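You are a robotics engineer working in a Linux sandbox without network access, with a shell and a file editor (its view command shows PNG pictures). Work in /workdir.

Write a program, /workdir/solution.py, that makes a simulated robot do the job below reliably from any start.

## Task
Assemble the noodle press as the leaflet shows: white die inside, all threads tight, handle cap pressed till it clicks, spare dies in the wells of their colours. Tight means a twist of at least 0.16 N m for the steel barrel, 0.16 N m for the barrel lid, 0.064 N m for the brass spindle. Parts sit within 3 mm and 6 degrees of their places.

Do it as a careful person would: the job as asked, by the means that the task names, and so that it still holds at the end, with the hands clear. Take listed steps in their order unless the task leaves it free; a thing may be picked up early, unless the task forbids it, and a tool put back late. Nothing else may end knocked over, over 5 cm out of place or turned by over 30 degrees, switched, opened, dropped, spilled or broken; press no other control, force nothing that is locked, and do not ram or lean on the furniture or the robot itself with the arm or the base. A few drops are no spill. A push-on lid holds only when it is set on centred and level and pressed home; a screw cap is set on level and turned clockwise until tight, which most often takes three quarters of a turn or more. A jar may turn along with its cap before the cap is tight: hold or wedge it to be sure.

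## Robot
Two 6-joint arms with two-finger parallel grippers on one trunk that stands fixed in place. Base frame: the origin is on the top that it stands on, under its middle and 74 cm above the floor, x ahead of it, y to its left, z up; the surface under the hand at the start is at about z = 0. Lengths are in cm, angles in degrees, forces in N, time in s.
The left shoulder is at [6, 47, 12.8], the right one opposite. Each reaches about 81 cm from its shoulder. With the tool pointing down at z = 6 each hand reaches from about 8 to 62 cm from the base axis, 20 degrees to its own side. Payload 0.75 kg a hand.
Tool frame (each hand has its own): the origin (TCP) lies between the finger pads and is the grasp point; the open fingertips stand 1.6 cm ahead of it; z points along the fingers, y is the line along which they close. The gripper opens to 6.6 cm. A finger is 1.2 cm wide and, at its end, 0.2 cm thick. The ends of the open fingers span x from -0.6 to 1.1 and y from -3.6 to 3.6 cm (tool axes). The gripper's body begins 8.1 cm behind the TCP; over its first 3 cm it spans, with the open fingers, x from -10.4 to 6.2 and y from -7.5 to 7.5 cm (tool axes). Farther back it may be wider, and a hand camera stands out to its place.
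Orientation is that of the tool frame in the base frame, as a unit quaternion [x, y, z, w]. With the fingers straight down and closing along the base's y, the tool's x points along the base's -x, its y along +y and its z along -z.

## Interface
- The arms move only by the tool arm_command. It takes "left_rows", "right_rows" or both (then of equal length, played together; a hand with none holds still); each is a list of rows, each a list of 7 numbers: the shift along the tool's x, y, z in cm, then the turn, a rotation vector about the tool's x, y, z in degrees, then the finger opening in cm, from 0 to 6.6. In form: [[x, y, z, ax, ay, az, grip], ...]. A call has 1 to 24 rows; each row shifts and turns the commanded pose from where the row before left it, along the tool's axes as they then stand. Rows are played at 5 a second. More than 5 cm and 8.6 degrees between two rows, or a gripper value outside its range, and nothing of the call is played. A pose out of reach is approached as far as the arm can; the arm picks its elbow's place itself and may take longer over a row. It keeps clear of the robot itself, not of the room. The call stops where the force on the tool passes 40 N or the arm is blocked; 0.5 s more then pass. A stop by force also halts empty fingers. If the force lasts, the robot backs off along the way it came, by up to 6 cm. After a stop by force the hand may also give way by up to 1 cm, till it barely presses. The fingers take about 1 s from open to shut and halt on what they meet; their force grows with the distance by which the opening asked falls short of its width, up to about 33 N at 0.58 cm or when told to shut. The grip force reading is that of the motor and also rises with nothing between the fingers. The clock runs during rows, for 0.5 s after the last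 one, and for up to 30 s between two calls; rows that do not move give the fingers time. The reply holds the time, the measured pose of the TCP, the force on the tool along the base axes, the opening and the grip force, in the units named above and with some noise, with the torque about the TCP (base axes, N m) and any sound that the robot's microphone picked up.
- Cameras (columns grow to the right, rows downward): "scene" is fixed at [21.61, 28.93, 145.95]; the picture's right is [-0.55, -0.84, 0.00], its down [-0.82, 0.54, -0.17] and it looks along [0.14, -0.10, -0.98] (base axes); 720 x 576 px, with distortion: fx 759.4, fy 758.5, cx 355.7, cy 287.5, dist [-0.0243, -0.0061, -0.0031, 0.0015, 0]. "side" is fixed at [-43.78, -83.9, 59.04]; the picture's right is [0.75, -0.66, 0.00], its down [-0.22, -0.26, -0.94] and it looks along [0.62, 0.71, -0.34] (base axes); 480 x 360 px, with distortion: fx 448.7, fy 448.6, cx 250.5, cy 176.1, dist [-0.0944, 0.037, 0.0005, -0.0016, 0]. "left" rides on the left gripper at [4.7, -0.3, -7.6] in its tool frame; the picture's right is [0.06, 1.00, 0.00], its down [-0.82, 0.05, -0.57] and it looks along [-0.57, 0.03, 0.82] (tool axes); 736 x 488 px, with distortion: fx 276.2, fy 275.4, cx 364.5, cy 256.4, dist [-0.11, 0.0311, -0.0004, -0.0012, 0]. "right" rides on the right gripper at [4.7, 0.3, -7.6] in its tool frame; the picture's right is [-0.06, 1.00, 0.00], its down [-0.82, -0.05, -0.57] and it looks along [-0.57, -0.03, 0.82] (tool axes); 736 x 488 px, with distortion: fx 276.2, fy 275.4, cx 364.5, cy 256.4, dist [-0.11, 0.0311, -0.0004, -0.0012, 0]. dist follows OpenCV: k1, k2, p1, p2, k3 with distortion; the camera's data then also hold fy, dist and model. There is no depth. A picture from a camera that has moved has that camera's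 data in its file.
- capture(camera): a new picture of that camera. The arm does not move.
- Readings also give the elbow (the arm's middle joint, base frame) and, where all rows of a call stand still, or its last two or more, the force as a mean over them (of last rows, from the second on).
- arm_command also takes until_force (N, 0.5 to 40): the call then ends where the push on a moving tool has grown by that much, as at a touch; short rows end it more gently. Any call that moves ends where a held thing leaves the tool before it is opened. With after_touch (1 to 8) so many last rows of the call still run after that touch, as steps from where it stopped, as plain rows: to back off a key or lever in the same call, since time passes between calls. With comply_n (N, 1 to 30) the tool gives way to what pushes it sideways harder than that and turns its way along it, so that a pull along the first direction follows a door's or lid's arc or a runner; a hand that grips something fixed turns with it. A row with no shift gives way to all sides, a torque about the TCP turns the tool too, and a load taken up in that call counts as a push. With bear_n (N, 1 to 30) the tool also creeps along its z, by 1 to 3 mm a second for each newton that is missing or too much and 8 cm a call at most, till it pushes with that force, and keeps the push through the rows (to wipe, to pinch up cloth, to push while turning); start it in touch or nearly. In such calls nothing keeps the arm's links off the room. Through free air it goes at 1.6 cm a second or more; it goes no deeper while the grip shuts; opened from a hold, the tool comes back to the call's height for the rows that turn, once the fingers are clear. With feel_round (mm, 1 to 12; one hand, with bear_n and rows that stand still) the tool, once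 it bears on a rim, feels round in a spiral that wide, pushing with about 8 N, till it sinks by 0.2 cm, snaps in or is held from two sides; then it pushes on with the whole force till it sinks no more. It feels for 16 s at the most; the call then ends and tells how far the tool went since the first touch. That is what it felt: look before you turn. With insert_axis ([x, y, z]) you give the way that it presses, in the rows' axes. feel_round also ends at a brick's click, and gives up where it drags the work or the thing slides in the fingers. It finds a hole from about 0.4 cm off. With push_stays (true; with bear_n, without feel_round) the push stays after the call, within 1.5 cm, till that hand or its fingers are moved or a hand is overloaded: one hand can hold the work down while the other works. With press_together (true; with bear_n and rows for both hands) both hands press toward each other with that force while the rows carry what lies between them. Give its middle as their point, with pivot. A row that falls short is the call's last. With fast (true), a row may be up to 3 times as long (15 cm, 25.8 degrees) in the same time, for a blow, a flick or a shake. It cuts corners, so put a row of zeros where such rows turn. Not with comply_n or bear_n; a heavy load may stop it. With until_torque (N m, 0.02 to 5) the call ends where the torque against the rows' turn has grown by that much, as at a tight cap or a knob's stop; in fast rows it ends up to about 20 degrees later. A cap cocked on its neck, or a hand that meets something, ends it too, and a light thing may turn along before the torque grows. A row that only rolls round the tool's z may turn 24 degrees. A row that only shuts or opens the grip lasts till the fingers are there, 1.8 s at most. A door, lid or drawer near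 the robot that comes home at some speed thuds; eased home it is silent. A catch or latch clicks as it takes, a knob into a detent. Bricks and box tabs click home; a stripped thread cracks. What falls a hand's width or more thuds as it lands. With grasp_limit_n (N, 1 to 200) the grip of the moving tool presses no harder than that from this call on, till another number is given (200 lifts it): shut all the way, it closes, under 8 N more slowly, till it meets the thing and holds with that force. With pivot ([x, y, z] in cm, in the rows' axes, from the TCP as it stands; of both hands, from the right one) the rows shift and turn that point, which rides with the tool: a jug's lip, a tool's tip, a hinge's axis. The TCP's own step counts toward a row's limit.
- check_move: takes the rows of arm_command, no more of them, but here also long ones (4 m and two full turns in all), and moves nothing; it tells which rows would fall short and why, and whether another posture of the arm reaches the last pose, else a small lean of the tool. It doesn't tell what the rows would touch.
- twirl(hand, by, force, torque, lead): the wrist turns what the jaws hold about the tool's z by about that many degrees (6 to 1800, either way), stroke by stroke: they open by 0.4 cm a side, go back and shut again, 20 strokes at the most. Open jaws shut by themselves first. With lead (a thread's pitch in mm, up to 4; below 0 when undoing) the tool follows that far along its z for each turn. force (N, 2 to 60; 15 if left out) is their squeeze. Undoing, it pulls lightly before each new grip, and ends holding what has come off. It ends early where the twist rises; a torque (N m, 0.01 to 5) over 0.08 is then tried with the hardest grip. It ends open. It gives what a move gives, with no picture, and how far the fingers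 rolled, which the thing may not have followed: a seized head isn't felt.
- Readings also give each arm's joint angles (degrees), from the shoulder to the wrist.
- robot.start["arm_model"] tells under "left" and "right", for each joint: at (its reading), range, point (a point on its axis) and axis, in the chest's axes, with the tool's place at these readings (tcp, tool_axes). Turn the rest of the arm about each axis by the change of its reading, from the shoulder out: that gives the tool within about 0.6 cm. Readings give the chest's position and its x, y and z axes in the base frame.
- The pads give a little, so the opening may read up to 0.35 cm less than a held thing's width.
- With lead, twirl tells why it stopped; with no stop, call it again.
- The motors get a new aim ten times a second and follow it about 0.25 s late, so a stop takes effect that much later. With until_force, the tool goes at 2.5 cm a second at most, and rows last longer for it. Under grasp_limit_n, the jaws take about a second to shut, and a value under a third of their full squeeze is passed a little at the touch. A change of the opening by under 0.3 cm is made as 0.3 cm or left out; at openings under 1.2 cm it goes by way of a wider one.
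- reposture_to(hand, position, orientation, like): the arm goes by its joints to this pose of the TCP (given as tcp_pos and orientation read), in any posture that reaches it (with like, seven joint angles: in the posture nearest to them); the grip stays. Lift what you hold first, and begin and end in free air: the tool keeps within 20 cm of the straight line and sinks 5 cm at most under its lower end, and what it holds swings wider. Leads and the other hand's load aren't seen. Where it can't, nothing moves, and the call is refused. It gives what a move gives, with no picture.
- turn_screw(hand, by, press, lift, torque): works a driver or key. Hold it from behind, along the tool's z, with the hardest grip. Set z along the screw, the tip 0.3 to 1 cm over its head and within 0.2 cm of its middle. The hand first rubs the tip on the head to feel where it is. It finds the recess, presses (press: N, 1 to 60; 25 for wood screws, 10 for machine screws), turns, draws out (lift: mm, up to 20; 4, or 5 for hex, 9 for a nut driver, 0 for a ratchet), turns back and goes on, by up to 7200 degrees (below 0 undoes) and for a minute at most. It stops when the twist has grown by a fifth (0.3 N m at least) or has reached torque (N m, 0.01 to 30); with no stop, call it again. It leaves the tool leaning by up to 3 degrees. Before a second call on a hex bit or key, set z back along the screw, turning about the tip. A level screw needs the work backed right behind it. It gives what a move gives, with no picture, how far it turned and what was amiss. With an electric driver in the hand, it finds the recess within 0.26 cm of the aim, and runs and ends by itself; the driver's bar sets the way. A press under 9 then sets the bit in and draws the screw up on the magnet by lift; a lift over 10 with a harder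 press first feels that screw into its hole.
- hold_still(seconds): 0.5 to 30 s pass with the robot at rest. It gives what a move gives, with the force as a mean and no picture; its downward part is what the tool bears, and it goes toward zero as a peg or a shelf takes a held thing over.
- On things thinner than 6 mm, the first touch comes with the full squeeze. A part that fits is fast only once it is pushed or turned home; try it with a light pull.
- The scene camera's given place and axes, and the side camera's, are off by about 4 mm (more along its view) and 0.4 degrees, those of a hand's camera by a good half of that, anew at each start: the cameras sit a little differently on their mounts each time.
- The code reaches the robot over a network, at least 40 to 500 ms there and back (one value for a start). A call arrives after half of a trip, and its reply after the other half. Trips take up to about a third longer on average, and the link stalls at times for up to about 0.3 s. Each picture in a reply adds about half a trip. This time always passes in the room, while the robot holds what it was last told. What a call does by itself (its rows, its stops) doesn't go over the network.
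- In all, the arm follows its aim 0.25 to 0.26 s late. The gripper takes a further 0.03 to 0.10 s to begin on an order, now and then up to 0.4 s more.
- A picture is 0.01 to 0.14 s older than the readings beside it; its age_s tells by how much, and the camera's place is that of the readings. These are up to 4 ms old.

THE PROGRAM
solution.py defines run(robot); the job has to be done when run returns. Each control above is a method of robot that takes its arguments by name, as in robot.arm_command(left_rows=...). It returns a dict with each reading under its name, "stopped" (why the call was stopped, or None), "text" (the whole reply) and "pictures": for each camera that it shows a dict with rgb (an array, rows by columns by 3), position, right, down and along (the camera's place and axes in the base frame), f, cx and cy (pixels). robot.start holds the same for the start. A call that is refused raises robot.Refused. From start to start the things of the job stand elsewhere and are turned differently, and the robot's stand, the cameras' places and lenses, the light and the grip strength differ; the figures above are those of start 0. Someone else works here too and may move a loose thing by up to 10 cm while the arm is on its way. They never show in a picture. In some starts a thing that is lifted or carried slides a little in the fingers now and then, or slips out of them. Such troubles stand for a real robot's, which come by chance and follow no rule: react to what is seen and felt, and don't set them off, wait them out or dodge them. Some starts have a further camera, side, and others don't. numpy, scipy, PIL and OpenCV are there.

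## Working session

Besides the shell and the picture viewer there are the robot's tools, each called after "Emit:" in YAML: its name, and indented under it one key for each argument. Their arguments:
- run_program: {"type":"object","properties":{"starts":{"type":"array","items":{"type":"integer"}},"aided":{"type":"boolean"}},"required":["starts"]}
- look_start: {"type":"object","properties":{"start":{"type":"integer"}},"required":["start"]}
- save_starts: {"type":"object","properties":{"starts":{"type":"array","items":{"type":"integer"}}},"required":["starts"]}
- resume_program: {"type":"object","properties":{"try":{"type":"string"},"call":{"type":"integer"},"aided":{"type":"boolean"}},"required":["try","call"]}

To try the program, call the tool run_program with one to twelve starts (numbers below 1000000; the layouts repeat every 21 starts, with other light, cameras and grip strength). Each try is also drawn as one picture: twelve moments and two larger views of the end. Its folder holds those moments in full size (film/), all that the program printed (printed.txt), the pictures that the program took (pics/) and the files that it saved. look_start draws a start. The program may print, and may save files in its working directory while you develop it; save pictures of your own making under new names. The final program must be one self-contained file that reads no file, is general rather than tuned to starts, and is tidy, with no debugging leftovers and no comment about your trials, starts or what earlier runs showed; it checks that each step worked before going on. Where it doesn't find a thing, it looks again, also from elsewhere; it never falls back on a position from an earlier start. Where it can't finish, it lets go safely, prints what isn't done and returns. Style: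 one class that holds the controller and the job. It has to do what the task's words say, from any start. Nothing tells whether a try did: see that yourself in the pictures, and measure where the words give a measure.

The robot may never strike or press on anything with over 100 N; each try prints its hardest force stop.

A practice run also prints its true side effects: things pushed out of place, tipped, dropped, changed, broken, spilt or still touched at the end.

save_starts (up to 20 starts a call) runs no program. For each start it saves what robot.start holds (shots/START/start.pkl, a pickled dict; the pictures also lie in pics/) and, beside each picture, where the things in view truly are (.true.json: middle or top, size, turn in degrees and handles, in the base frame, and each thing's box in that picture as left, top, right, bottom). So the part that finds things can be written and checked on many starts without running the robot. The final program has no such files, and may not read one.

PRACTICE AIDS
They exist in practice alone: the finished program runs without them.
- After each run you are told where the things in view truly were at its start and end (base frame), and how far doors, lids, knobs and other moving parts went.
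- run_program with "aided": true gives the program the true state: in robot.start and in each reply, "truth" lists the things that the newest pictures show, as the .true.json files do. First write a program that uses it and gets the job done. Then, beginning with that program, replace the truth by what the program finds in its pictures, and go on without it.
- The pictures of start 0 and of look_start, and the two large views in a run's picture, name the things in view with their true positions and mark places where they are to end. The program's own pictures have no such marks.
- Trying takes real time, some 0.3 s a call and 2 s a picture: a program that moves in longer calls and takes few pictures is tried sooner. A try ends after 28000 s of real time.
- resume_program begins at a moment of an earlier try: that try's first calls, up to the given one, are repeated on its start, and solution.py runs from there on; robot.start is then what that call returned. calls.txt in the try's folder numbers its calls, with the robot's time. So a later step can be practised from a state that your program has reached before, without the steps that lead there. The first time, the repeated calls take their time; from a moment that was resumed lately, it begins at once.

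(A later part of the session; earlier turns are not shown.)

```bash
cd /workdir; wc -l src/*.py dev/*.py
```

```text
   281 src/a_geometry.py
    70 src/b_parts.py
   150 src/c_vision.py
   164 src/d_search.py
   101 src/e_arm.py
    61 src/f_grips.py
   374 src/g_control.py
   177 src/h_job.py
    18 dev/an1.py
    14 dev/an2.py
    74 dev/arm.py
     7 dev/build.py
    80 dev/bundle.py
    22 dev/cal1.py
    29 dev/cal2.py
    23 dev/fing1.py
    48 dev/fing2.py
    34 dev/fit_foot.py
    10 dev/fit_foot2.py
    15 dev/fit_foot3.py
    22 dev/fit_parts.py
    71 dev/hooks.py
    39 dev/kin.py
     5 dev/ld.py
    12 dev/montage.py
    30 dev/off.py
    40 dev/parts0.py
     9 dev/rect.py
    10 dev/show.py
     8 dev/t_cal.py
    26 dev/t_cal2.py
    35 dev/t_cal3.py
    23 dev/t_det.py
     8 dev/t_moves.py
    12 dev/t_plan.py
    21 dev/t_tips.py
     9 dev/truth.py
    14 dev/upgrade.py
   228 dev/vis.py
     8 dev/x1.py
    21 dev/x2.py
    33 dev/x3.py
  2436 total
```

```bash
cd /workdir; cat src/a_geometry.py src/b_parts.py
```

```text
"""Assembles the noodle press with two soft arms, guided by their hand cameras.

Lengths are in cm and angles in degrees.  A pose is a 4 x 4 matrix in the base frame.
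"""
from functools import cache
from itertools import product
from types import SimpleNamespace as Record

import cv2
import numpy as np
from scipy.optimize import least_squares
from scipy.spatial.transform import Rotation


# ---------------------------------------------------------------- poses

def turn(axis, angle):
    """Pose, or stack of poses, turned about the x (0), y (1) or z (2) axis."""
    a = np.radians(angle)
    i, j = (axis + 1) % 3, (axis + 2) % 3
    T = np.tile(np.eye(4), np.shape(a) + (1, 1))
    T[..., i, i] = T[..., j, j] = np.cos(a)
    T[..., j, i], T[..., i, j] = np.sin(a), -np.sin(a)
    return T


def rx(angle):
    return turn(0, angle)


def ry(angle):
    return turn(1, angle)


def rz(angle):
    return turn(2, angle)


def shift(x=0.0, y=0.0, z=0.0):
    T = np.eye(4)
    T[:3, 3] = x, y, z
    return T


def nudge(step):
    """Pose of a shift and a rotation vector."""
    T = shift(*step[:3])
    T[:3, :3] = cv2.Rodrigues(np.radians(np.array(step[3:], float)))[0]
    return T


def step_of(T):
    """Shift and rotation vector of a pose."""
    return np.concatenate([T[..., :3, 3], Rotation.from_matrix(T[..., :3, :3]).as_rotvec(degrees=True)], -1)


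def inv(T):
    return np.linalg.inv(T)


def apply(T, points):
    return np.asarray(points, float) @ np.swapaxes(T[..., :3, :3], -1, -2) + (
        T[..., None, :3, 3] if np.ndim(points) > 1 else T[..., :3, 3])


def norm(v):
    return np.linalg.norm(v, axis=-1)


def unit(v):
    return v / (norm(v)[..., None] + 1e-12)


def wrap(angle, period=360):
    return (angle + period / 2) % period - period / 2


def heading(v):
    return np.degrees(np.arctan2(v[..., 1], v[..., 0]))


def tilt(T):
    """Angle between a pose's z and the vertical."""
    return np.degrees(np.arccos(np.clip(T[..., 2, 2], -1, 1)))


def about(point, T):
    """The motion T, carried out about a point with the base's axes."""
    return shift(*point) @ T @ shift(*-np.asarray(point))


def between(A, B, share):
    """Pose that far along the straight way from A to B."""
    return A @ nudge(share * step_of(inv(A) @ B))


DOWN = ry(180)


# ---------------------------------------------------------------- solids

def lathe(outline, at=np.eye(4), mute=()):
    """Solid of revolution; its (r, z) outline runs counter-clockwise.  Muted corners show no edge."""
    a = np.array(outline, float)
    b = np.roll(a, -1, 0)
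    along = unit(b - a)
    normal = np.stack([along[:, 1], -along[:, 0]], 1)
    shown = a[:, 0] > 0
    shown[list(mute)] = False
    middle = (a[:, 1].min() + a[:, 1].max()) / 2
    return Record(at=at, back=inv(at), a=a, b=b, normal=normal, shown=shown, real=a[:, 0] + b[:, 0] > 0,
                  sharp=(normal * np.roll(normal, 1, 0)).sum(1) < 0.9, centre=np.array([0, 0, middle]),
                  radius=np.hypot(a[:, 0], a[:, 1] - middle).max(),
                  edges=lathe_edges, hides=lathe_hides, gap=lathe_gap, corners=lathe_corners)


def lathe_edges(s, eye, step):
    points, ways, outs = [np.zeros((0, 3))], [np.zeros((0, 3))], [np.zeros((0, 3))]
    for i in np.flatnonzero(s.shown):
        r, z = s.a[i]
        count = int(np.clip(2 * np.pi * r / step, 10, 120))
        angle = (np.arange(count) + 0.37 * i) * 2 * np.pi / count
        c, n, one = np.cos(angle), np.sin(angle), np.ones(count)
        to_eye = np.stack([eye[0] * c + eye[1] * n - r, (eye[2] - z) * one], 1)
        before, after = to_eye @ s.normal[i - 1] > 0, to_eye @ s.normal[i] > 0
        keep = before | after if s.sharp[i] else before != after
        out = unit(s.normal[i - 1] + s.normal[i])
        points.append(np.stack([r * c, r * n, z * one], 1)[keep])
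        ways.append(np.stack([-n, c, 0 * one], 1)[keep])
        outs.append(np.stack([out[0] * c, out[0] * n, out[1] * one], 1)[keep])
    for a, b, out in zip(s.a, s.b, s.normal):
        count = int(norm(b - a) / step + 0.7)
        if out[0] < 0.05 or not count:
            continue
        c = (a[0] - out[1] * (eye[2] - a[1]) / out[0]) / (norm(eye[:2]) + 1e-9)
        for side in (-1, 1) if abs(c) < 1 else ():
            angle = np.arctan2(eye[1], eye[0]) + side * np.arccos(c)
            plane = np.array([[np.cos(angle), np.sin(angle), 0], [0, 0, 1]])
            points.append((a + np.outer((np.arange(count) + 0.5) / count, b - a)) @ plane)
            ways.append(np.tile(unit(b - a) @ plane, (count, 1)))
            outs.append(np.tile(out @ plane, (count, 1)))
    return np.vstack(points), np.vstack(ways), np.vstack(outs)


def lathe_hides(s, points, eye):
    (x, y, z), (dx, dy, dz) = points.T[:, :, None], (eye - points).T[:, :, None]
    a, b = s.a[s.real], s.b[s.real]
    flat = np.abs(a[:, 1] - b[:, 1]) < 1e-6
    with np.errstate(all='ignore'):
        t = (a[flat, 1] - z) / dz
        r = np.hypot(x + t * dx, y + t * dy)
        hit = ((t > 0) & (t < 1) & ((r - a[flat, 0]) * (r - b[flat, 0]) <= 0)).any(1)
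        a, b = a[~flat], b[~flat]
        slope = (b[:, 0] - a[:, 0]) / (b[:, 1] - a[:, 1])
        r, dr = a[:, 0] + slope * (z - a[:, 1]), slope * dz
        square, linear = dx * dx + dy * dy - dr * dr, x * dx + y * dy - r * dr
        root = np.sqrt(linear ** 2 - square * (x * x + y * y - r * r))
        for t in ((-linear - root) / square, (-linear + root) / square):
            hit |= ((t > 0) & (t < 1) & ((z + t * dz - a[:, 1]) * (z + t * dz - b[:, 1]) <= 0)).any(1)
    return hit


def lathe_gap(s, points):
    a, way = s.a[s.real], (s.b - s.a)[s.real]
    d = np.stack([norm(points[:, :2]), points[:, 2]], 1)[:, None] - a
    gap = norm(d - np.clip((d * way).sum(2) / (way * way).sum(1), 0, 1)[..., None] * way).min(1)
    crossed = ((d[..., 1] < 0) != (d[..., 1] < way[:, 1])) & (
        (d[..., 0] * way[:, 1] - d[..., 1] * way[:, 0]) * way[:, 1] < 0)
    return np.where(crossed.sum(1) % 2, -gap, gap)


def lathe_corners(s):
    rings = [apply(rz(np.arange(0, 360, 45 if r < 1.4 else 18)), [r, 0, z]) for r, z in s.a if r > 0]
    return np.vstack(rings)


def prism(polygon, low, high, at=np.eye(4), mute=(), floor=True):
    """Convex prism over a counter-clockwise polygon.  Muted sides show no edge."""
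    a = np.array(polygon, float)
    b = np.roll(a, -1, 0)
    along = unit(b - a)
    normal = np.stack([along[:, 1], -along[:, 0], 0 * along[:, 0]], 1)
    shown = np.ones(len(a), bool)
    shown[list(mute)] = False
    return Record(at=at, back=inv(at), a=a, b=b, z=(low, high), shown=shown, floor=floor,
                  planes=np.vstack([normal, [[0, 0, -1], [0, 0, 1]]]),
                  offsets=np.r_[(normal[:, :2] * a).sum(1), -low, high],
                  centre=np.r_[a.mean(0), (low + high) / 2],
                  radius=np.hypot(norm(a - a.mean(0)).max(), (high - low) / 2),
                  edges=prism_edges, hides=prism_hides, gap=prism_gap, corners=prism_corners)


def prism_edges(s, eye, step):
    front = s.planes @ eye > s.offsets
    lines = []
    for i in np.flatnonzero(s.shown):
        for cap in (-2, -1) if s.floor else (-1,):
            if front[i] or front[cap]:
                lines.append((np.r_[s.a[i], s.z[cap]], np.r_[s.b[i], s.z[cap]], s.planes[i] + s.planes[cap]))
        j = (i - 1) % len(s.a)
        if s.shown[j] and (front[i] != front[j] or front[i] and s.planes[i] @ s.planes[j] < 0.7):
            lines.append((np.r_[s.a[i], s.z[0]], np.r_[s.a[i], s.z[1]], s.planes[i] + s.planes[j]))
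    a, b, out = np.reshape(lines, (-1, 3, 3)).transpose(1, 0, 2)
    counts = (norm(b - a) / step + 0.6).astype(int)
    line = np.repeat(np.arange(len(a)), counts)
    share = (np.arange(len(line)) - (np.cumsum(counts) - counts)[line] + 0.5) / counts[line]
    return a[line] + share[:, None] * (b - a)[line], unit(b - a)[line], unit(out)[line]


def prism_hides(s, points, eye):
    gap, rate = s.offsets - points @ s.planes.T, (eye - points) @ s.planes.T
    t = gap / np.where(np.abs(rate) < 1e-9, 1e-9, rate)
    return np.where(rate < -1e-9, t, 0).max(1, initial=0) < np.where(rate >= -1e-9, t, 1).min(1, initial=1)


def prism_gap(s, points):
    return (points @ s.planes.T - s.offsets).max(1)


def prism_corners(s):
    return np.array([np.r_[corner, z] for corner in s.a for z in s.z])


def rectangle(x0, x1, y0, y1, radius=0):
    corners = (x1 - radius, y1 - radius), (x0 + radius, y1 - radius), (x0 + radius, y0 + radius), (x1 - radius, y0 + radius)
    return [(x + radius * np.cos(a), y + radius * np.sin(a)) for k, (x, y) in enumerate(corners)
            for a in np.radians(90 * k + np.linspace(0, 90, 5 if radius else 1))]


def hexagon(radius):
    return [(radius * np.cos(a), radius * np.sin(a)) for a in np.radians(np.arange(30, 390, 60))]


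def posed(thing, T):
    """The thing as it would be at the pose T."""
    return Record(**{**vars(thing), 'T': T})


def corners(thing):
    """Points on a thing's corners and rims, in its own frame."""
    return np.vstack([apply(s.at, s.corners(s)) for s in thing.shape])


def gaps(things, points, far=4.0):
    """Distance of each point from the nearest of the things, up to far."""
    flat = points.reshape(-1, 3)
    gap = np.full(len(flat), float(far))
    for thing in things:
        for s in thing.shape:
            centre = apply(thing.T @ s.at, s.centre)
            near = np.flatnonzero(((flat - centre) ** 2).sum(1) < (s.radius + far) ** 2)
            if len(near):
                gap[near] = np.minimum(gap[near], s.gap(s, apply(s.back @ inv(thing.T), flat[near])))
    return gap.reshape(points.shape[:-1])


def hidden(things, points, eye):
    """Which points lie behind any of the things, as seen from eye."""
    out = np.zeros(len(points), bool)
    way = eye - points
    length = (way * way).sum(1)
    for thing in things:
        for s in thing.shape:
            to_centre = apply(thing.T @ s.at, s.centre) - points
            share = np.clip((to_centre * way).sum(1) / length, 0, 1)
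            near = np.flatnonzero((norm(share[:, None] * way - to_centre) < s.radius) & ~out)
            if len(near):
                back = s.back @ inv(thing.T)
                out[near] = s.hides(s, apply(back, points[near]), apply(back, eye))
    return out


def edges(thing, eye, step):
    """Points on the edges of a thing that face eye, their directions, and points just off the surface."""
    found = []
    for s in thing.shape:
        T = thing.T @ s.at
        points, ways, outs = s.edges(s, apply(inv(T), eye), step)
        points = apply(T, points)
        found.append((points, ways @ T[:3, :3].T, points + 0.02 * outs @ T[:3, :3].T + 0.05 * unit(eye - points)))
    return [np.vstack(column) for column in zip(*found)]


# ---------------------------------------------------------------- the press and its parts

PLATE = 1.3             # height of the foot's plate
SPAN = 7.6              # from the press's axis to each pillar
WELLS = {'red': (-8.8, 6.6), 'green': (-8.8, 0), 'yellow': (-8.8, -6.6)}
ROD = [(0, 1.2), (0.44, 1.2), (0.44, 2.6), (0.56, 2.6), (0.56, 5.6), (0.36, 5.8), (0, 5.8)]

# Each shape stands on its origin, the way up that it has in the press; the foot's origin is on the press's axis.
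SHAPES = {
    'board': [prism(rectangle(-17, 17, -37, 37), 0, 1.2, floor=False)],
    'foot': [prism(rectangle(-11.8, 6, -10, 10, 1.8), 0, PLATE - 0.07, floor=False),
             lathe([(3.03, 0), (3.24, 0), (3.24, 0.47), (3.03, 0.47)], shift(z=PLATE)),
             *[lathe([(0.63, 0), (1.25, 0), (1.25, 1.4), (0.63, 1.4)], shift(0, y, PLATE), mute=[0])
               for y in (-SPAN, SPAN)],
             *[lathe([(0, 0), (2.5, 0), (2.5, 0.54), (2.28, 0.54), (2.28, 0.08), (0, 0.08)], shift(*xy, PLATE))
               for xy in WELLS.values()]],
    'holder': [lathe([(0.6, 0), (1.25, 0), (1.25, 2.2), (0.6, 2.2)], mute=[0])],
    'bowl': [lathe([(0, 0), (2.8, 0), (2.85, 0.3), (4.0, 1.3), (4.97, 2.6), (5.38, 3.87), (5.25, 4.1),
                    (4.67, 2.7), (3.7, 1.5), (2.39, 0.65), (0, 0.65)])],
    'pillar': [lathe([(0, 0), (0.41, 0), (0.49, 0.15), (0.49, 1.13), (0.9, 1.13), (0.9, 5.77), (0.49, 5.77),
                      (0.49, 6.75), (0.41, 6.9), (0, 6.9)])],
    'bridge': [lathe([(1.68, 0), (3.1, 0), (3.1, 1.03), (2.44, 1.03), (2.44, 1.75), (2.26, 1.75), (2.26, 1.01),
                      (1.68, 1.01)]),
               *[lathe([(0.56, 0), (1.5, 0), (1.5, 1.03), (0.56, 1.03)], shift(x)) for x in (-SPAN, SPAN)],
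               *[prism(rectangle(x, x + 4, -1.185, 1.185), 0, 1.031, mute=[1, 3]) for x in (-6.7, 2.7)]],
    'die': [lathe([(0, 0), (2, 0), (2.1, 0.1), (2.1, 1.5), (2, 1.6), (0, 1.6)])],
    'barrel': [lathe([(2.55, 0), (2.83, 0), (2.83, 1.27), (2.41, 1.42), (2.41, 5.8), (2.26, 5.8), (2.26, 0.9),
                      (2.55, 0.9)])],
    'piston': [lathe([(0, 0), (1.98, 0), (2.1, 0.12), (2.1, 0.88), (1.98, 1), (0.7, 1), (0.7, 3.68), (0.58, 3.8),
                      (0, 3.8)])],
    'lid': [lathe([(2.5, 0), (2.89, 0), (2.89, 1.29), (2.69, 1.51), (1.2, 1.51), (1.2, 2.3), (0.76, 2.3), (0.76, 1),
                   (2.5, 1)])],
    'spindle': [lathe([(0, 0), (0.41, 0), (0.58, 0.25), (0.58, 2.65), (1.28, 2.65), (1.28, 3.84), (0.67, 3.84),
                       (0.67, 4.91), (0.41, 4.91), (0.41, 5.55), (0.27, 5.8), (0, 5.8)])],
    'handle': [lathe([(0.7, 0), (1.25, 0), (1.25, 1.2), (0.7, 1.2)], mute=[0, 3]),
               *[lathe(ROD, shift(z=0.6) @ ry(a), mute=[1]) for a in (-90, 90)]],
    'cap': [lathe([(0, 0), (1, 0), (1, 1.2), (0.7, 1.5), (0, 1.5)])],
}



# Colours as the logarithms of green over red and blue over red.
TINTS = {'steel': (0.04, 0.04), 'white': (0.04, 0.04), 'black': (0, 0), 'wood': (-0.33, -0.87), 'brass': (-0.26, -1.13),
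         'orange': (-0.54, -1.37), 'red': (-0.88, -0.97), 'green': (0.55, 0.14), 'yellow': (-0.07, -0.95)}
PARTS = [('bowl', 'white'), ('bridge', 'steel'), ('barrel', 'steel'), ('lid', 'steel'), ('die', 'white'), ('die', 'red'),
         ('die', 'green'), ('die', 'yellow'), ('piston', 'orange'), ('handle', 'steel'), ('cap', 'black'),
         ('spindle', 'brass'), *3 * [('holder', 'wood')], *2 * [('pillar', 'steel')]]
ROUND = ('bowl', 'pillar', 'die', 'barrel', 'piston', 'lid', 'spindle', 'cap', 'holder')


def thing(kind, T=None, tint=None):
    return Record(kind=kind, tint=tint, name=tint + ' die' if kind == 'die' and tint else kind, shape=SHAPES[kind], T=T,
                  placed=False)


def fixture(name, *solids, T=np.eye(4)):
    return Record(kind=name, name=name, shape=list(solids), T=T)


def surroundings(board):
    """What the arms keep out of, round a board at that pose."""
    return [fixture('walls', prism(rectangle(-80, 60, 52.5, 90), 0, 90), prism(rectangle(37, 60, -80, 80), 0, 90), T=board),
            fixture('leaflet', prism([(17.4, 0), (37.4, 0), (37.4, 27.5)], -52, -8.5, rx(90)), T=board),
            fixture('cloth', prism(rectangle(-15.5, 8.5, -60, -43.5), 0, 2.5), T=board)]


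TABLE = fixture('table', prism(rectangle(-60, 100, -90, 90), -20, 0))
POST = fixture('post', lathe([(0, 0), (6, 0), (6, 4), (3.5, 10), (3.5, 90), (0, 90)]))
```

```bash
cd /workdir; cat src/c_vision.py src/d_search.py
```

```text
# ---------------------------------------------------------------- pictures

def make_view(picture):
    u, _, vt = np.linalg.svd(np.array([picture['right'], picture['down'], picture['along']], float).T)
    T = shift(*picture['position'])
    T[:3, :3] = u @ vt
    image = cv2.GaussianBlur(picture['rgb'].astype(np.float32), (0, 0), 0.6)
    return Record(T=T, image=image, free=np.ones(image.shape[:2], np.uint8),
                  focal=np.array([picture['f'], picture.get('fy', picture['f'])]),
                  centre=np.array([picture['cx'], picture['cy']]),
                  lens=np.array(picture.get('dist', np.zeros(5)), float))


def pixels(view, points):
    """Where points of the base frame show in a view."""
    local = apply(inv(view.T), points)
    depth = np.maximum(local[..., 2], 1e-3)
    x, y = local[..., 0] / depth, local[..., 1] / depth
    k1, k2, p1, p2, k3 = view.lens
    r2 = np.minimum(x * x + y * y, 9)
    gain = 1 + r2 * (k1 + r2 * (k2 + r2 * k3))
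    return np.stack([x * gain + 2 * p1 * x * y + p2 * (r2 + 2 * x * x),
                     y * gain + p1 * (r2 + 2 * y * y) + 2 * p2 * x * y], -1) * view.focal + view.centre


def shown(view, uv):
    """Which pixels lie in the picture and off the fingers."""
    size = np.array(view.free.shape[::-1])
    at = np.clip(uv, 0, size - 1).round().astype(int)
    return ((uv > 3) & (uv < size - 4)).all(-1) & (view.free[at[..., 1], at[..., 0]] > 0)


def worth(view, points):
    """How well a view shows things that stand at these points: 1 from near and above, 0 not at all."""
    way = view.T[:3, 3] - points
    near = np.clip((48 - norm(way)) / 18, 0, 1)
    steep = np.clip((unit(way)[..., 2] - 0.55) / 0.25, 0, 1)
    return near * steep * shown(view, pixels(view, points)) * shown(view, pixels(view, points + [0, 0, 4]))


def sample(image, uv):
    return cv2.remap(image, np.clip(uv, -1e4, 1e4).astype(np.float32), None, cv2.INTER_CUBIC,
                     borderMode=cv2.BORDER_REPLICATE)


def outline(view, things, hiders=(), spacing=4):
    """The edge points of things that a view shows, with their pixels and the edges' normals there."""
    eye = view.T[:3, 3]
    found = [edges(t, eye, spacing * norm(t.T[:3, 3] - eye) / view.focal[0]) for t in things]
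    points, ways, off = (np.vstack(column) for column in zip(*found))
    uv = pixels(view, points)
    keep = shown(view, uv)
    keep[keep] = ~hidden([*things, *hiders], off[keep], eye)
    along = unit(pixels(view, points[keep] + 0.01 * ways[keep]) - uv[keep])
    return points[keep], uv[keep], np.stack([-along[:, 1], along[:, 0]], 1)


def edge_peaks(view, uv, normals, reach):
    """Offsets and strengths of the clearest picture edges along each normal."""
    offsets = np.arange(-reach - 1, reach + 1.1, 0.5)
    line = uv[:, None] + offsets[:, None] * normals[:, None]
    side = (normals[:, ::-1] * [1.2, -1.2])[:, None]
    left, middle, right = (sample(view.image, line + k * side) for k in (-1, 0, 1))
    mean = (left + middle + right) / 3
    across = np.sqrt(((mean[:, 2:] - mean[:, :-2]) ** 2).mean(2))
    along = np.sqrt(((right - left)[:, 2:-2] ** 2).mean(2)) / 2.4
    a, b, c = across[:, :-2], across[:, 1:-1], across[:, 2:]
    peak = (b > a) & (b >= c)
    where = np.where(peak, offsets[2:-2] + 0.25 * (a - c) / np.minimum(a - 2 * b + c, -1e-6), 0)
    contrast = np.maximum(b - 1.5 * along, 0) / (2 + 0.03 * mean[:, 2:-2].mean(2))
    strength = peak * contrast ** 2 / (1 + contrast ** 2) * (1 + 0.15 * np.log1p(contrast))
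    best = np.argsort(-strength, 1)[:, :4]
    return np.take_along_axis(where, best, 1), np.take_along_axis(strength, best, 1)


def match(where, strength, expected, blur):
    """For each model edge, the offset of the picture edge near it and the trust in that."""
    weight = strength * np.exp(-0.5 * ((where - expected[:, None]) / blur) ** 2)
    total = weight.sum(1)
    return (weight * where).sum(1) / (total + 1e-9), total / (total + 0.15)


def fit(things, views, frame, spread, hiders=(), blurs=(4, 2.5, 1.5, 1, 0.7), start=np.zeros(6)):
    """Moves things as one till their edges lie on those of the views.

    spread tells how far they may be off, as a shift and a turn in frame.  The result holds the
    motion, the share of edges that were matched, their count and the fit's information matrix.
    """
    prior = np.diag(1 / np.array(spread, float) ** 2)
    step, axes = np.array(start, float), frame[:3, :3]
    for blur in blurs:
        motion = frame @ nudge(step) @ inv(frame)
        moved = [posed(t, motion @ t.T) for t in things]
        rows = []
        for view in views:
            points, uv, normals = outline(view, moved, hiders)
            if len(points):
                slope = np.stack([((pixels(view, points + 1e-3 * a) - uv) * normals).sum(1) for a in axes.T], 1) / 1e-3
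                lever = apply(inv(frame), points) - step[:3]
                rows.append((np.hstack([slope, np.radians(np.cross(lever, slope))]),
                             *edge_peaks(view, uv, normals, int(2.5 * blur + 1))))
        if not rows:
            return Record(motion=np.eye(4), step=step, score=0, count=0, information=prior)
        slopes, where, strength = (np.vstack(column) for column in zip(*rows))
        change = np.zeros(6)
        for _ in range(6):
            offset, trust = match(where, strength, slopes @ change, blur)
            weighted = slopes.T * trust / (2 * blur) ** 2
            change = np.linalg.solve(weighted @ slopes + prior, weighted @ offset - prior @ step)
        step = step + change
    trust = match(where, strength, slopes @ change, 0.8)[1]
    return Record(motion=frame @ nudge(step) @ inv(frame), step=step, score=trust.mean(), count=len(trust),
                  information=weighted @ slopes + prior)


def edge_field(image):
    """Per pixel, the direction of the edge through it (doubled, as a vector) times its clearness."""
    gx, gy = (cv2.Sobel(image, cv2.CV_32F, *order, scale=0.125) for order in ((1, 0), (0, 1)))
    field = np.stack([(gx * gx - gy * gy).mean(2), (2 * gx * gy).mean(2)], -1)
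    return field / ((gx * gx + gy * gy).mean(2) + (2 + 0.03 * image.mean(2)) ** 2)[..., None]


def aim_view(view, things, reach):
    """Turns a view whose direction is up to reach pixels off, so that it meets the things' edges."""
    field = cv2.GaussianBlur(edge_field(view.image) * view.free[..., None], (0, 0), 2)
    field = np.pad(field, ((reach, reach), (reach, reach), (0, 0)))
    best = -np.inf
    for roll in np.arange(-8, 8.1, 2):
        _, uv, normals = outline(posed(view, view.T @ rz(roll)), things, spacing=6)
        votes = np.zeros((2 * reach + 1, 2 * reach + 1), np.float32)
        for (u, v), (c, s) in zip(uv.round().astype(int), normals):
            votes += field[v:v + 2 * reach + 1, u:u + 2 * reach + 1] @ np.float32([c * c - s * s, 2 * c * s])
        if len(uv) and votes.max() > best:
            best, seen = votes.max(), (roll, uv.mean(0), np.unravel_index(votes.argmax(), votes.shape))
    if best > -np.inf:
        roll, middle, (v, u) = seen
        was, now = (unit(np.r_[(p - view.centre) / view.focal, 1]) for p in (middle, middle + [u - reach, v - reach]))
        view.T = view.T @ rz(roll) @ nudge(np.r_[0, 0, 0, np.degrees(np.cross(now, was))])


def largest_patch(mask):
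    """The convex hull of the largest patch in a mask."""
    mask = cv2.morphologyEx(np.uint8(mask), cv2.MORPH_OPEN, np.ones((3, 3)))
    hull = np.zeros_like(mask)
    patches = cv2.findContours(mask, cv2.RETR_EXTERNAL, cv2.CHAIN_APPROX_SIMPLE)[0]
    if patches:
        cv2.fillConvexPoly(hull, cv2.convexHull(max(patches, key=cv2.contourArea)), 1)
    return hull > 0


# ---------------------------------------------------------------- finding parts

CELL, LAYER = 0.2, 0.4


def edge_volume(views, low, high, top):
    """For each height, how well the views agree on a level edge at each place, and its direction."""
    grid = np.stack(np.meshgrid(np.arange(low[0], high[0], CELL), np.arange(low[1], high[1], CELL), [0.0],
                                indexing='ij'), -1)[:, :, 0]
    heights = np.arange(0, top, LAYER)
    field = np.zeros((len(heights), 2, *grid.shape[:2]), np.float32)
    weights = np.full((len(heights), 1, *grid.shape[:2]), 0.4, np.float32)
    for view in views:
        useful = np.argwhere(worth(view, grid[::5, ::5]) > 0) * 5
        if not len(useful):
            continue
        rows, columns = (slice(max(a - 15, 0), b + 15) for a, b in zip(useful.min(0), useful.max(0)))
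        patch, image = grid[rows, columns], cv2.GaussianBlur(view.image, (0, 0), 0.8)
        way = view.T[:3, 3] - patch
        weight = np.clip((48 - norm(way)) / 18, 0, 1) * np.clip((unit(way)[..., 2] - 0.5) / 0.3, 0, 1)
        for k, z in enumerate(heights):
            uv = pixels(view, patch + [0, 0, z])
            seen = weight * cv2.erode(np.uint8(shown(view, uv)), np.ones((3, 3)))
            field[k, :, rows, columns] += edge_field(sample(image, uv)).transpose(2, 0, 1) * seen
            weights[k, 0, rows, columns] += seen
    return Record(grid=grid, field=field / weights)


def stance_scores(volume, part):
    """How well the part, shifted to each cell of the volume, matches the edges there."""
    eye = np.array([0.1, 0.2, 300])
    points, ways, off = edges(part, eye, 0.45)
    keep = ~hidden([part], off, eye) & (norm(ways[:, :2]) > 0.6)
    size = volume.grid.shape[:2]
    scores = np.zeros(size, np.float32)
    cells = np.round(points[keep] / [CELL, CELL, LAYER]).astype(int)
    for (i, j, k), (c, s) in zip(cells, unit(ways[keep, :2])):
        if 0 <= k < len(volume.field):
            here = tuple(slice(max(-d, 0), max(n - max(d, 0), 0)) for d, n in zip((i, j), size))
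            there = tuple(slice(max(d, 0), max(n + min(d, 0), 0)) for d, n in zip((i, j), size))
            scores[here] += np.float32(c * c - s * s) * volume.field[k, 0][there]
            scores[here] -= np.float32(2 * c * s) * volume.field[k, 1][there]
    return scores / max(len(cells), 1)


def stances(kind, board_yaw):
    """The ways in which a part may be turned as it lies about: flat, or propped on the board's edge."""
    if kind in ('bridge', 'handle'):
        return [rz(a) for a in range(0, 180, 6)]
    if kind in ('pillar', 'spindle'):
        return [rz(0), *(rz(a) @ ry(90) for a in range(0, 180 if kind == 'pillar' else 360, 12))]
    if kind in ('die', 'piston', 'lid', 'barrel'):
        return [rz(0), *(rz(board_yaw + a) @ ry(lean) for a in range(0, 360, 90) for lean in (17, 30))]
    return [rz(0)]


def resting(part, height):
    """The part's pose when it is lowered onto a level at that height."""
    return shift(z=height - apply(part.T, corners(part))[:, 2].min()) @ part.T


def explain(volume, known):
    """Takes the edges of a known thing out of the volume."""
    near = norm(volume.grid[..., :2] - centre(known)[:2]) < norm(corners(known)).max() + 1
    for k, layer in enumerate(volume.field):
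        layer[:, near] *= np.min([gaps([known], volume.grid[near] + [0, 0, k * LAYER + dz], 1) for dz in (-0.6, 0, 0.6)], 0) > 0.3


def without(view, known):
    """A copy of the view that is blind along the edges of known things."""
    view = Record(**{**vars(view), 'free': view.free.copy()})
    for u, v in outline(view, known, spacing=2.5)[1].round().astype(int).tolist():
        cv2.circle(view.free, (u, v), 2, 0, -1)
    return view


def candidates(volume, kind, turns, levels, count):
    """Places where a part best matches the volume, each with its likeliest poses.

    levels are pairs of a height on which the part may rest and the cells where it may do so.
    """
    poses, scores = [], []
    for R, (level, cells) in product(turns, levels):
        if cells.any():
            poses.append(resting(thing(kind, R @ shift(z=-middle(kind))), level))
            scores.append(stance_scores(volume, thing(kind, poses[-1])) * cells)
    scores, found = np.array(scores), []
    best = scores.max(0)
    while len(found) < count and best.max() > 0.12:
        near = norm(volume.grid - volume.grid[np.unravel_index(best.argmax(), best.shape)]) < 1.6
        local = scores[:, near]
        found.append([shift(*volume.grid[near][local[k].argmax()]) @ poses[k] for k in np.argsort(-local.max(1))[:4]])
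        best[near] = -1
    return found


def locate(part, poses, views, known):
    """The best fit of a part to the views from any of these poses, and its score."""
    if part.kind == 'handle':
        poses = [poses[0] @ about((0, 0, 0.6), rx(roll)) for roll in (0, 45, 90, -45)]
    if part.kind == 'spindle':
        poses = [*poses, about(centre(posed(part, poses[0])), rz(180)) @ poses[0]]
    best = 0, None
    for T in poses:
        point = centre(posed(part, T))
        seen = best_views(views, point)
        found = fit([posed(part, T)], seen, shift(*point), [0.4, 0.4, 0.4, 10, 10, 10], known)
        if found.score > best[0] and found.count > 25:
            best = found.score, levelled(part.kind, found.motion @ T)
        if found.score < 0.3 and T is poses[0]:
            break
    return best


def has_tint(part, views, hiders):
    red, green, blue = colour(part, views, hiders) + 1
    miss = {name: norm(np.log([green / red, blue / red]) - tint) for name, tint in TINTS.items()}
    if part.kind == 'die':
        return min(('white', 'orange', *WELLS), key=miss.get) == part.tint and miss[part.tint] < 0.6
    return miss[part.tint] < (0.55 if part.kind == 'handle' else 0.4) and (part.tint != 'black' or green < 115)


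@cache
def middle(kind):
    return corners(thing(kind))[:, 2].max() / 2


def centre(part):
    return apply(part.T, [0, 0, middle(part.kind)])


def levelled(kind, T):
    """The same pose of a round part, turned about its own axis till its y is level."""
    if kind not in ROUND:
        return T @ about((0, 0, 0.6), rx(180)) if kind == 'handle' and tilt(T) > 90 else T
    if kind == 'pillar' and tilt(T) > 90:
        T = T @ about((0, 0, middle(kind)), rx(180))
    return shift(*T[:3, 3]) @ rz(heading(T[:3, 2]) if tilt(T) > 1e-3 else 0) @ ry(tilt(T))


def best_views(views, point, count=6):
    values = np.array([worth(view, point[None])[0] / norm(view.T[:3, 3] - point) for view in views])
    return [views[k] for k in np.argsort(-values)[:count] if values[k] > 0]


def colour(part, views, hiders=()):
    """The median colour of a part's upward faces."""
    points, ways = [], np.arange(0, 360, 20)
    for s in part.shape[:1]:
        for a, b, normal in zip(s.a[s.real], s.b[s.real], s.normal[s.real]):
            for share in (np.arange(int(norm(b - a) / 0.3)) + 0.5) / max(int(norm(b - a) / 0.3), 1):
                r, z = a + share * (b - a) + 0.03 * normal
                ring = part.T @ s.at @ rz(ways)
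                points.append(apply(ring, [r, 0, z])[ring[:, 2, :3] @ [normal[0], 0, normal[1]] > 0.5])
    points, colours = np.vstack(points), [np.zeros((0, 3))]
    for view in views:
        uv = pixels(view, points)
        keep = shown(view, uv) & ~hidden([part, *hiders], points, view.T[:3, 3])
        if keep.any():
            colours.append(sample(view.image, uv[keep][None])[0])
    colours = np.vstack(colours)
    return np.median(colours, 0) if len(colours) else np.zeros(3)
```

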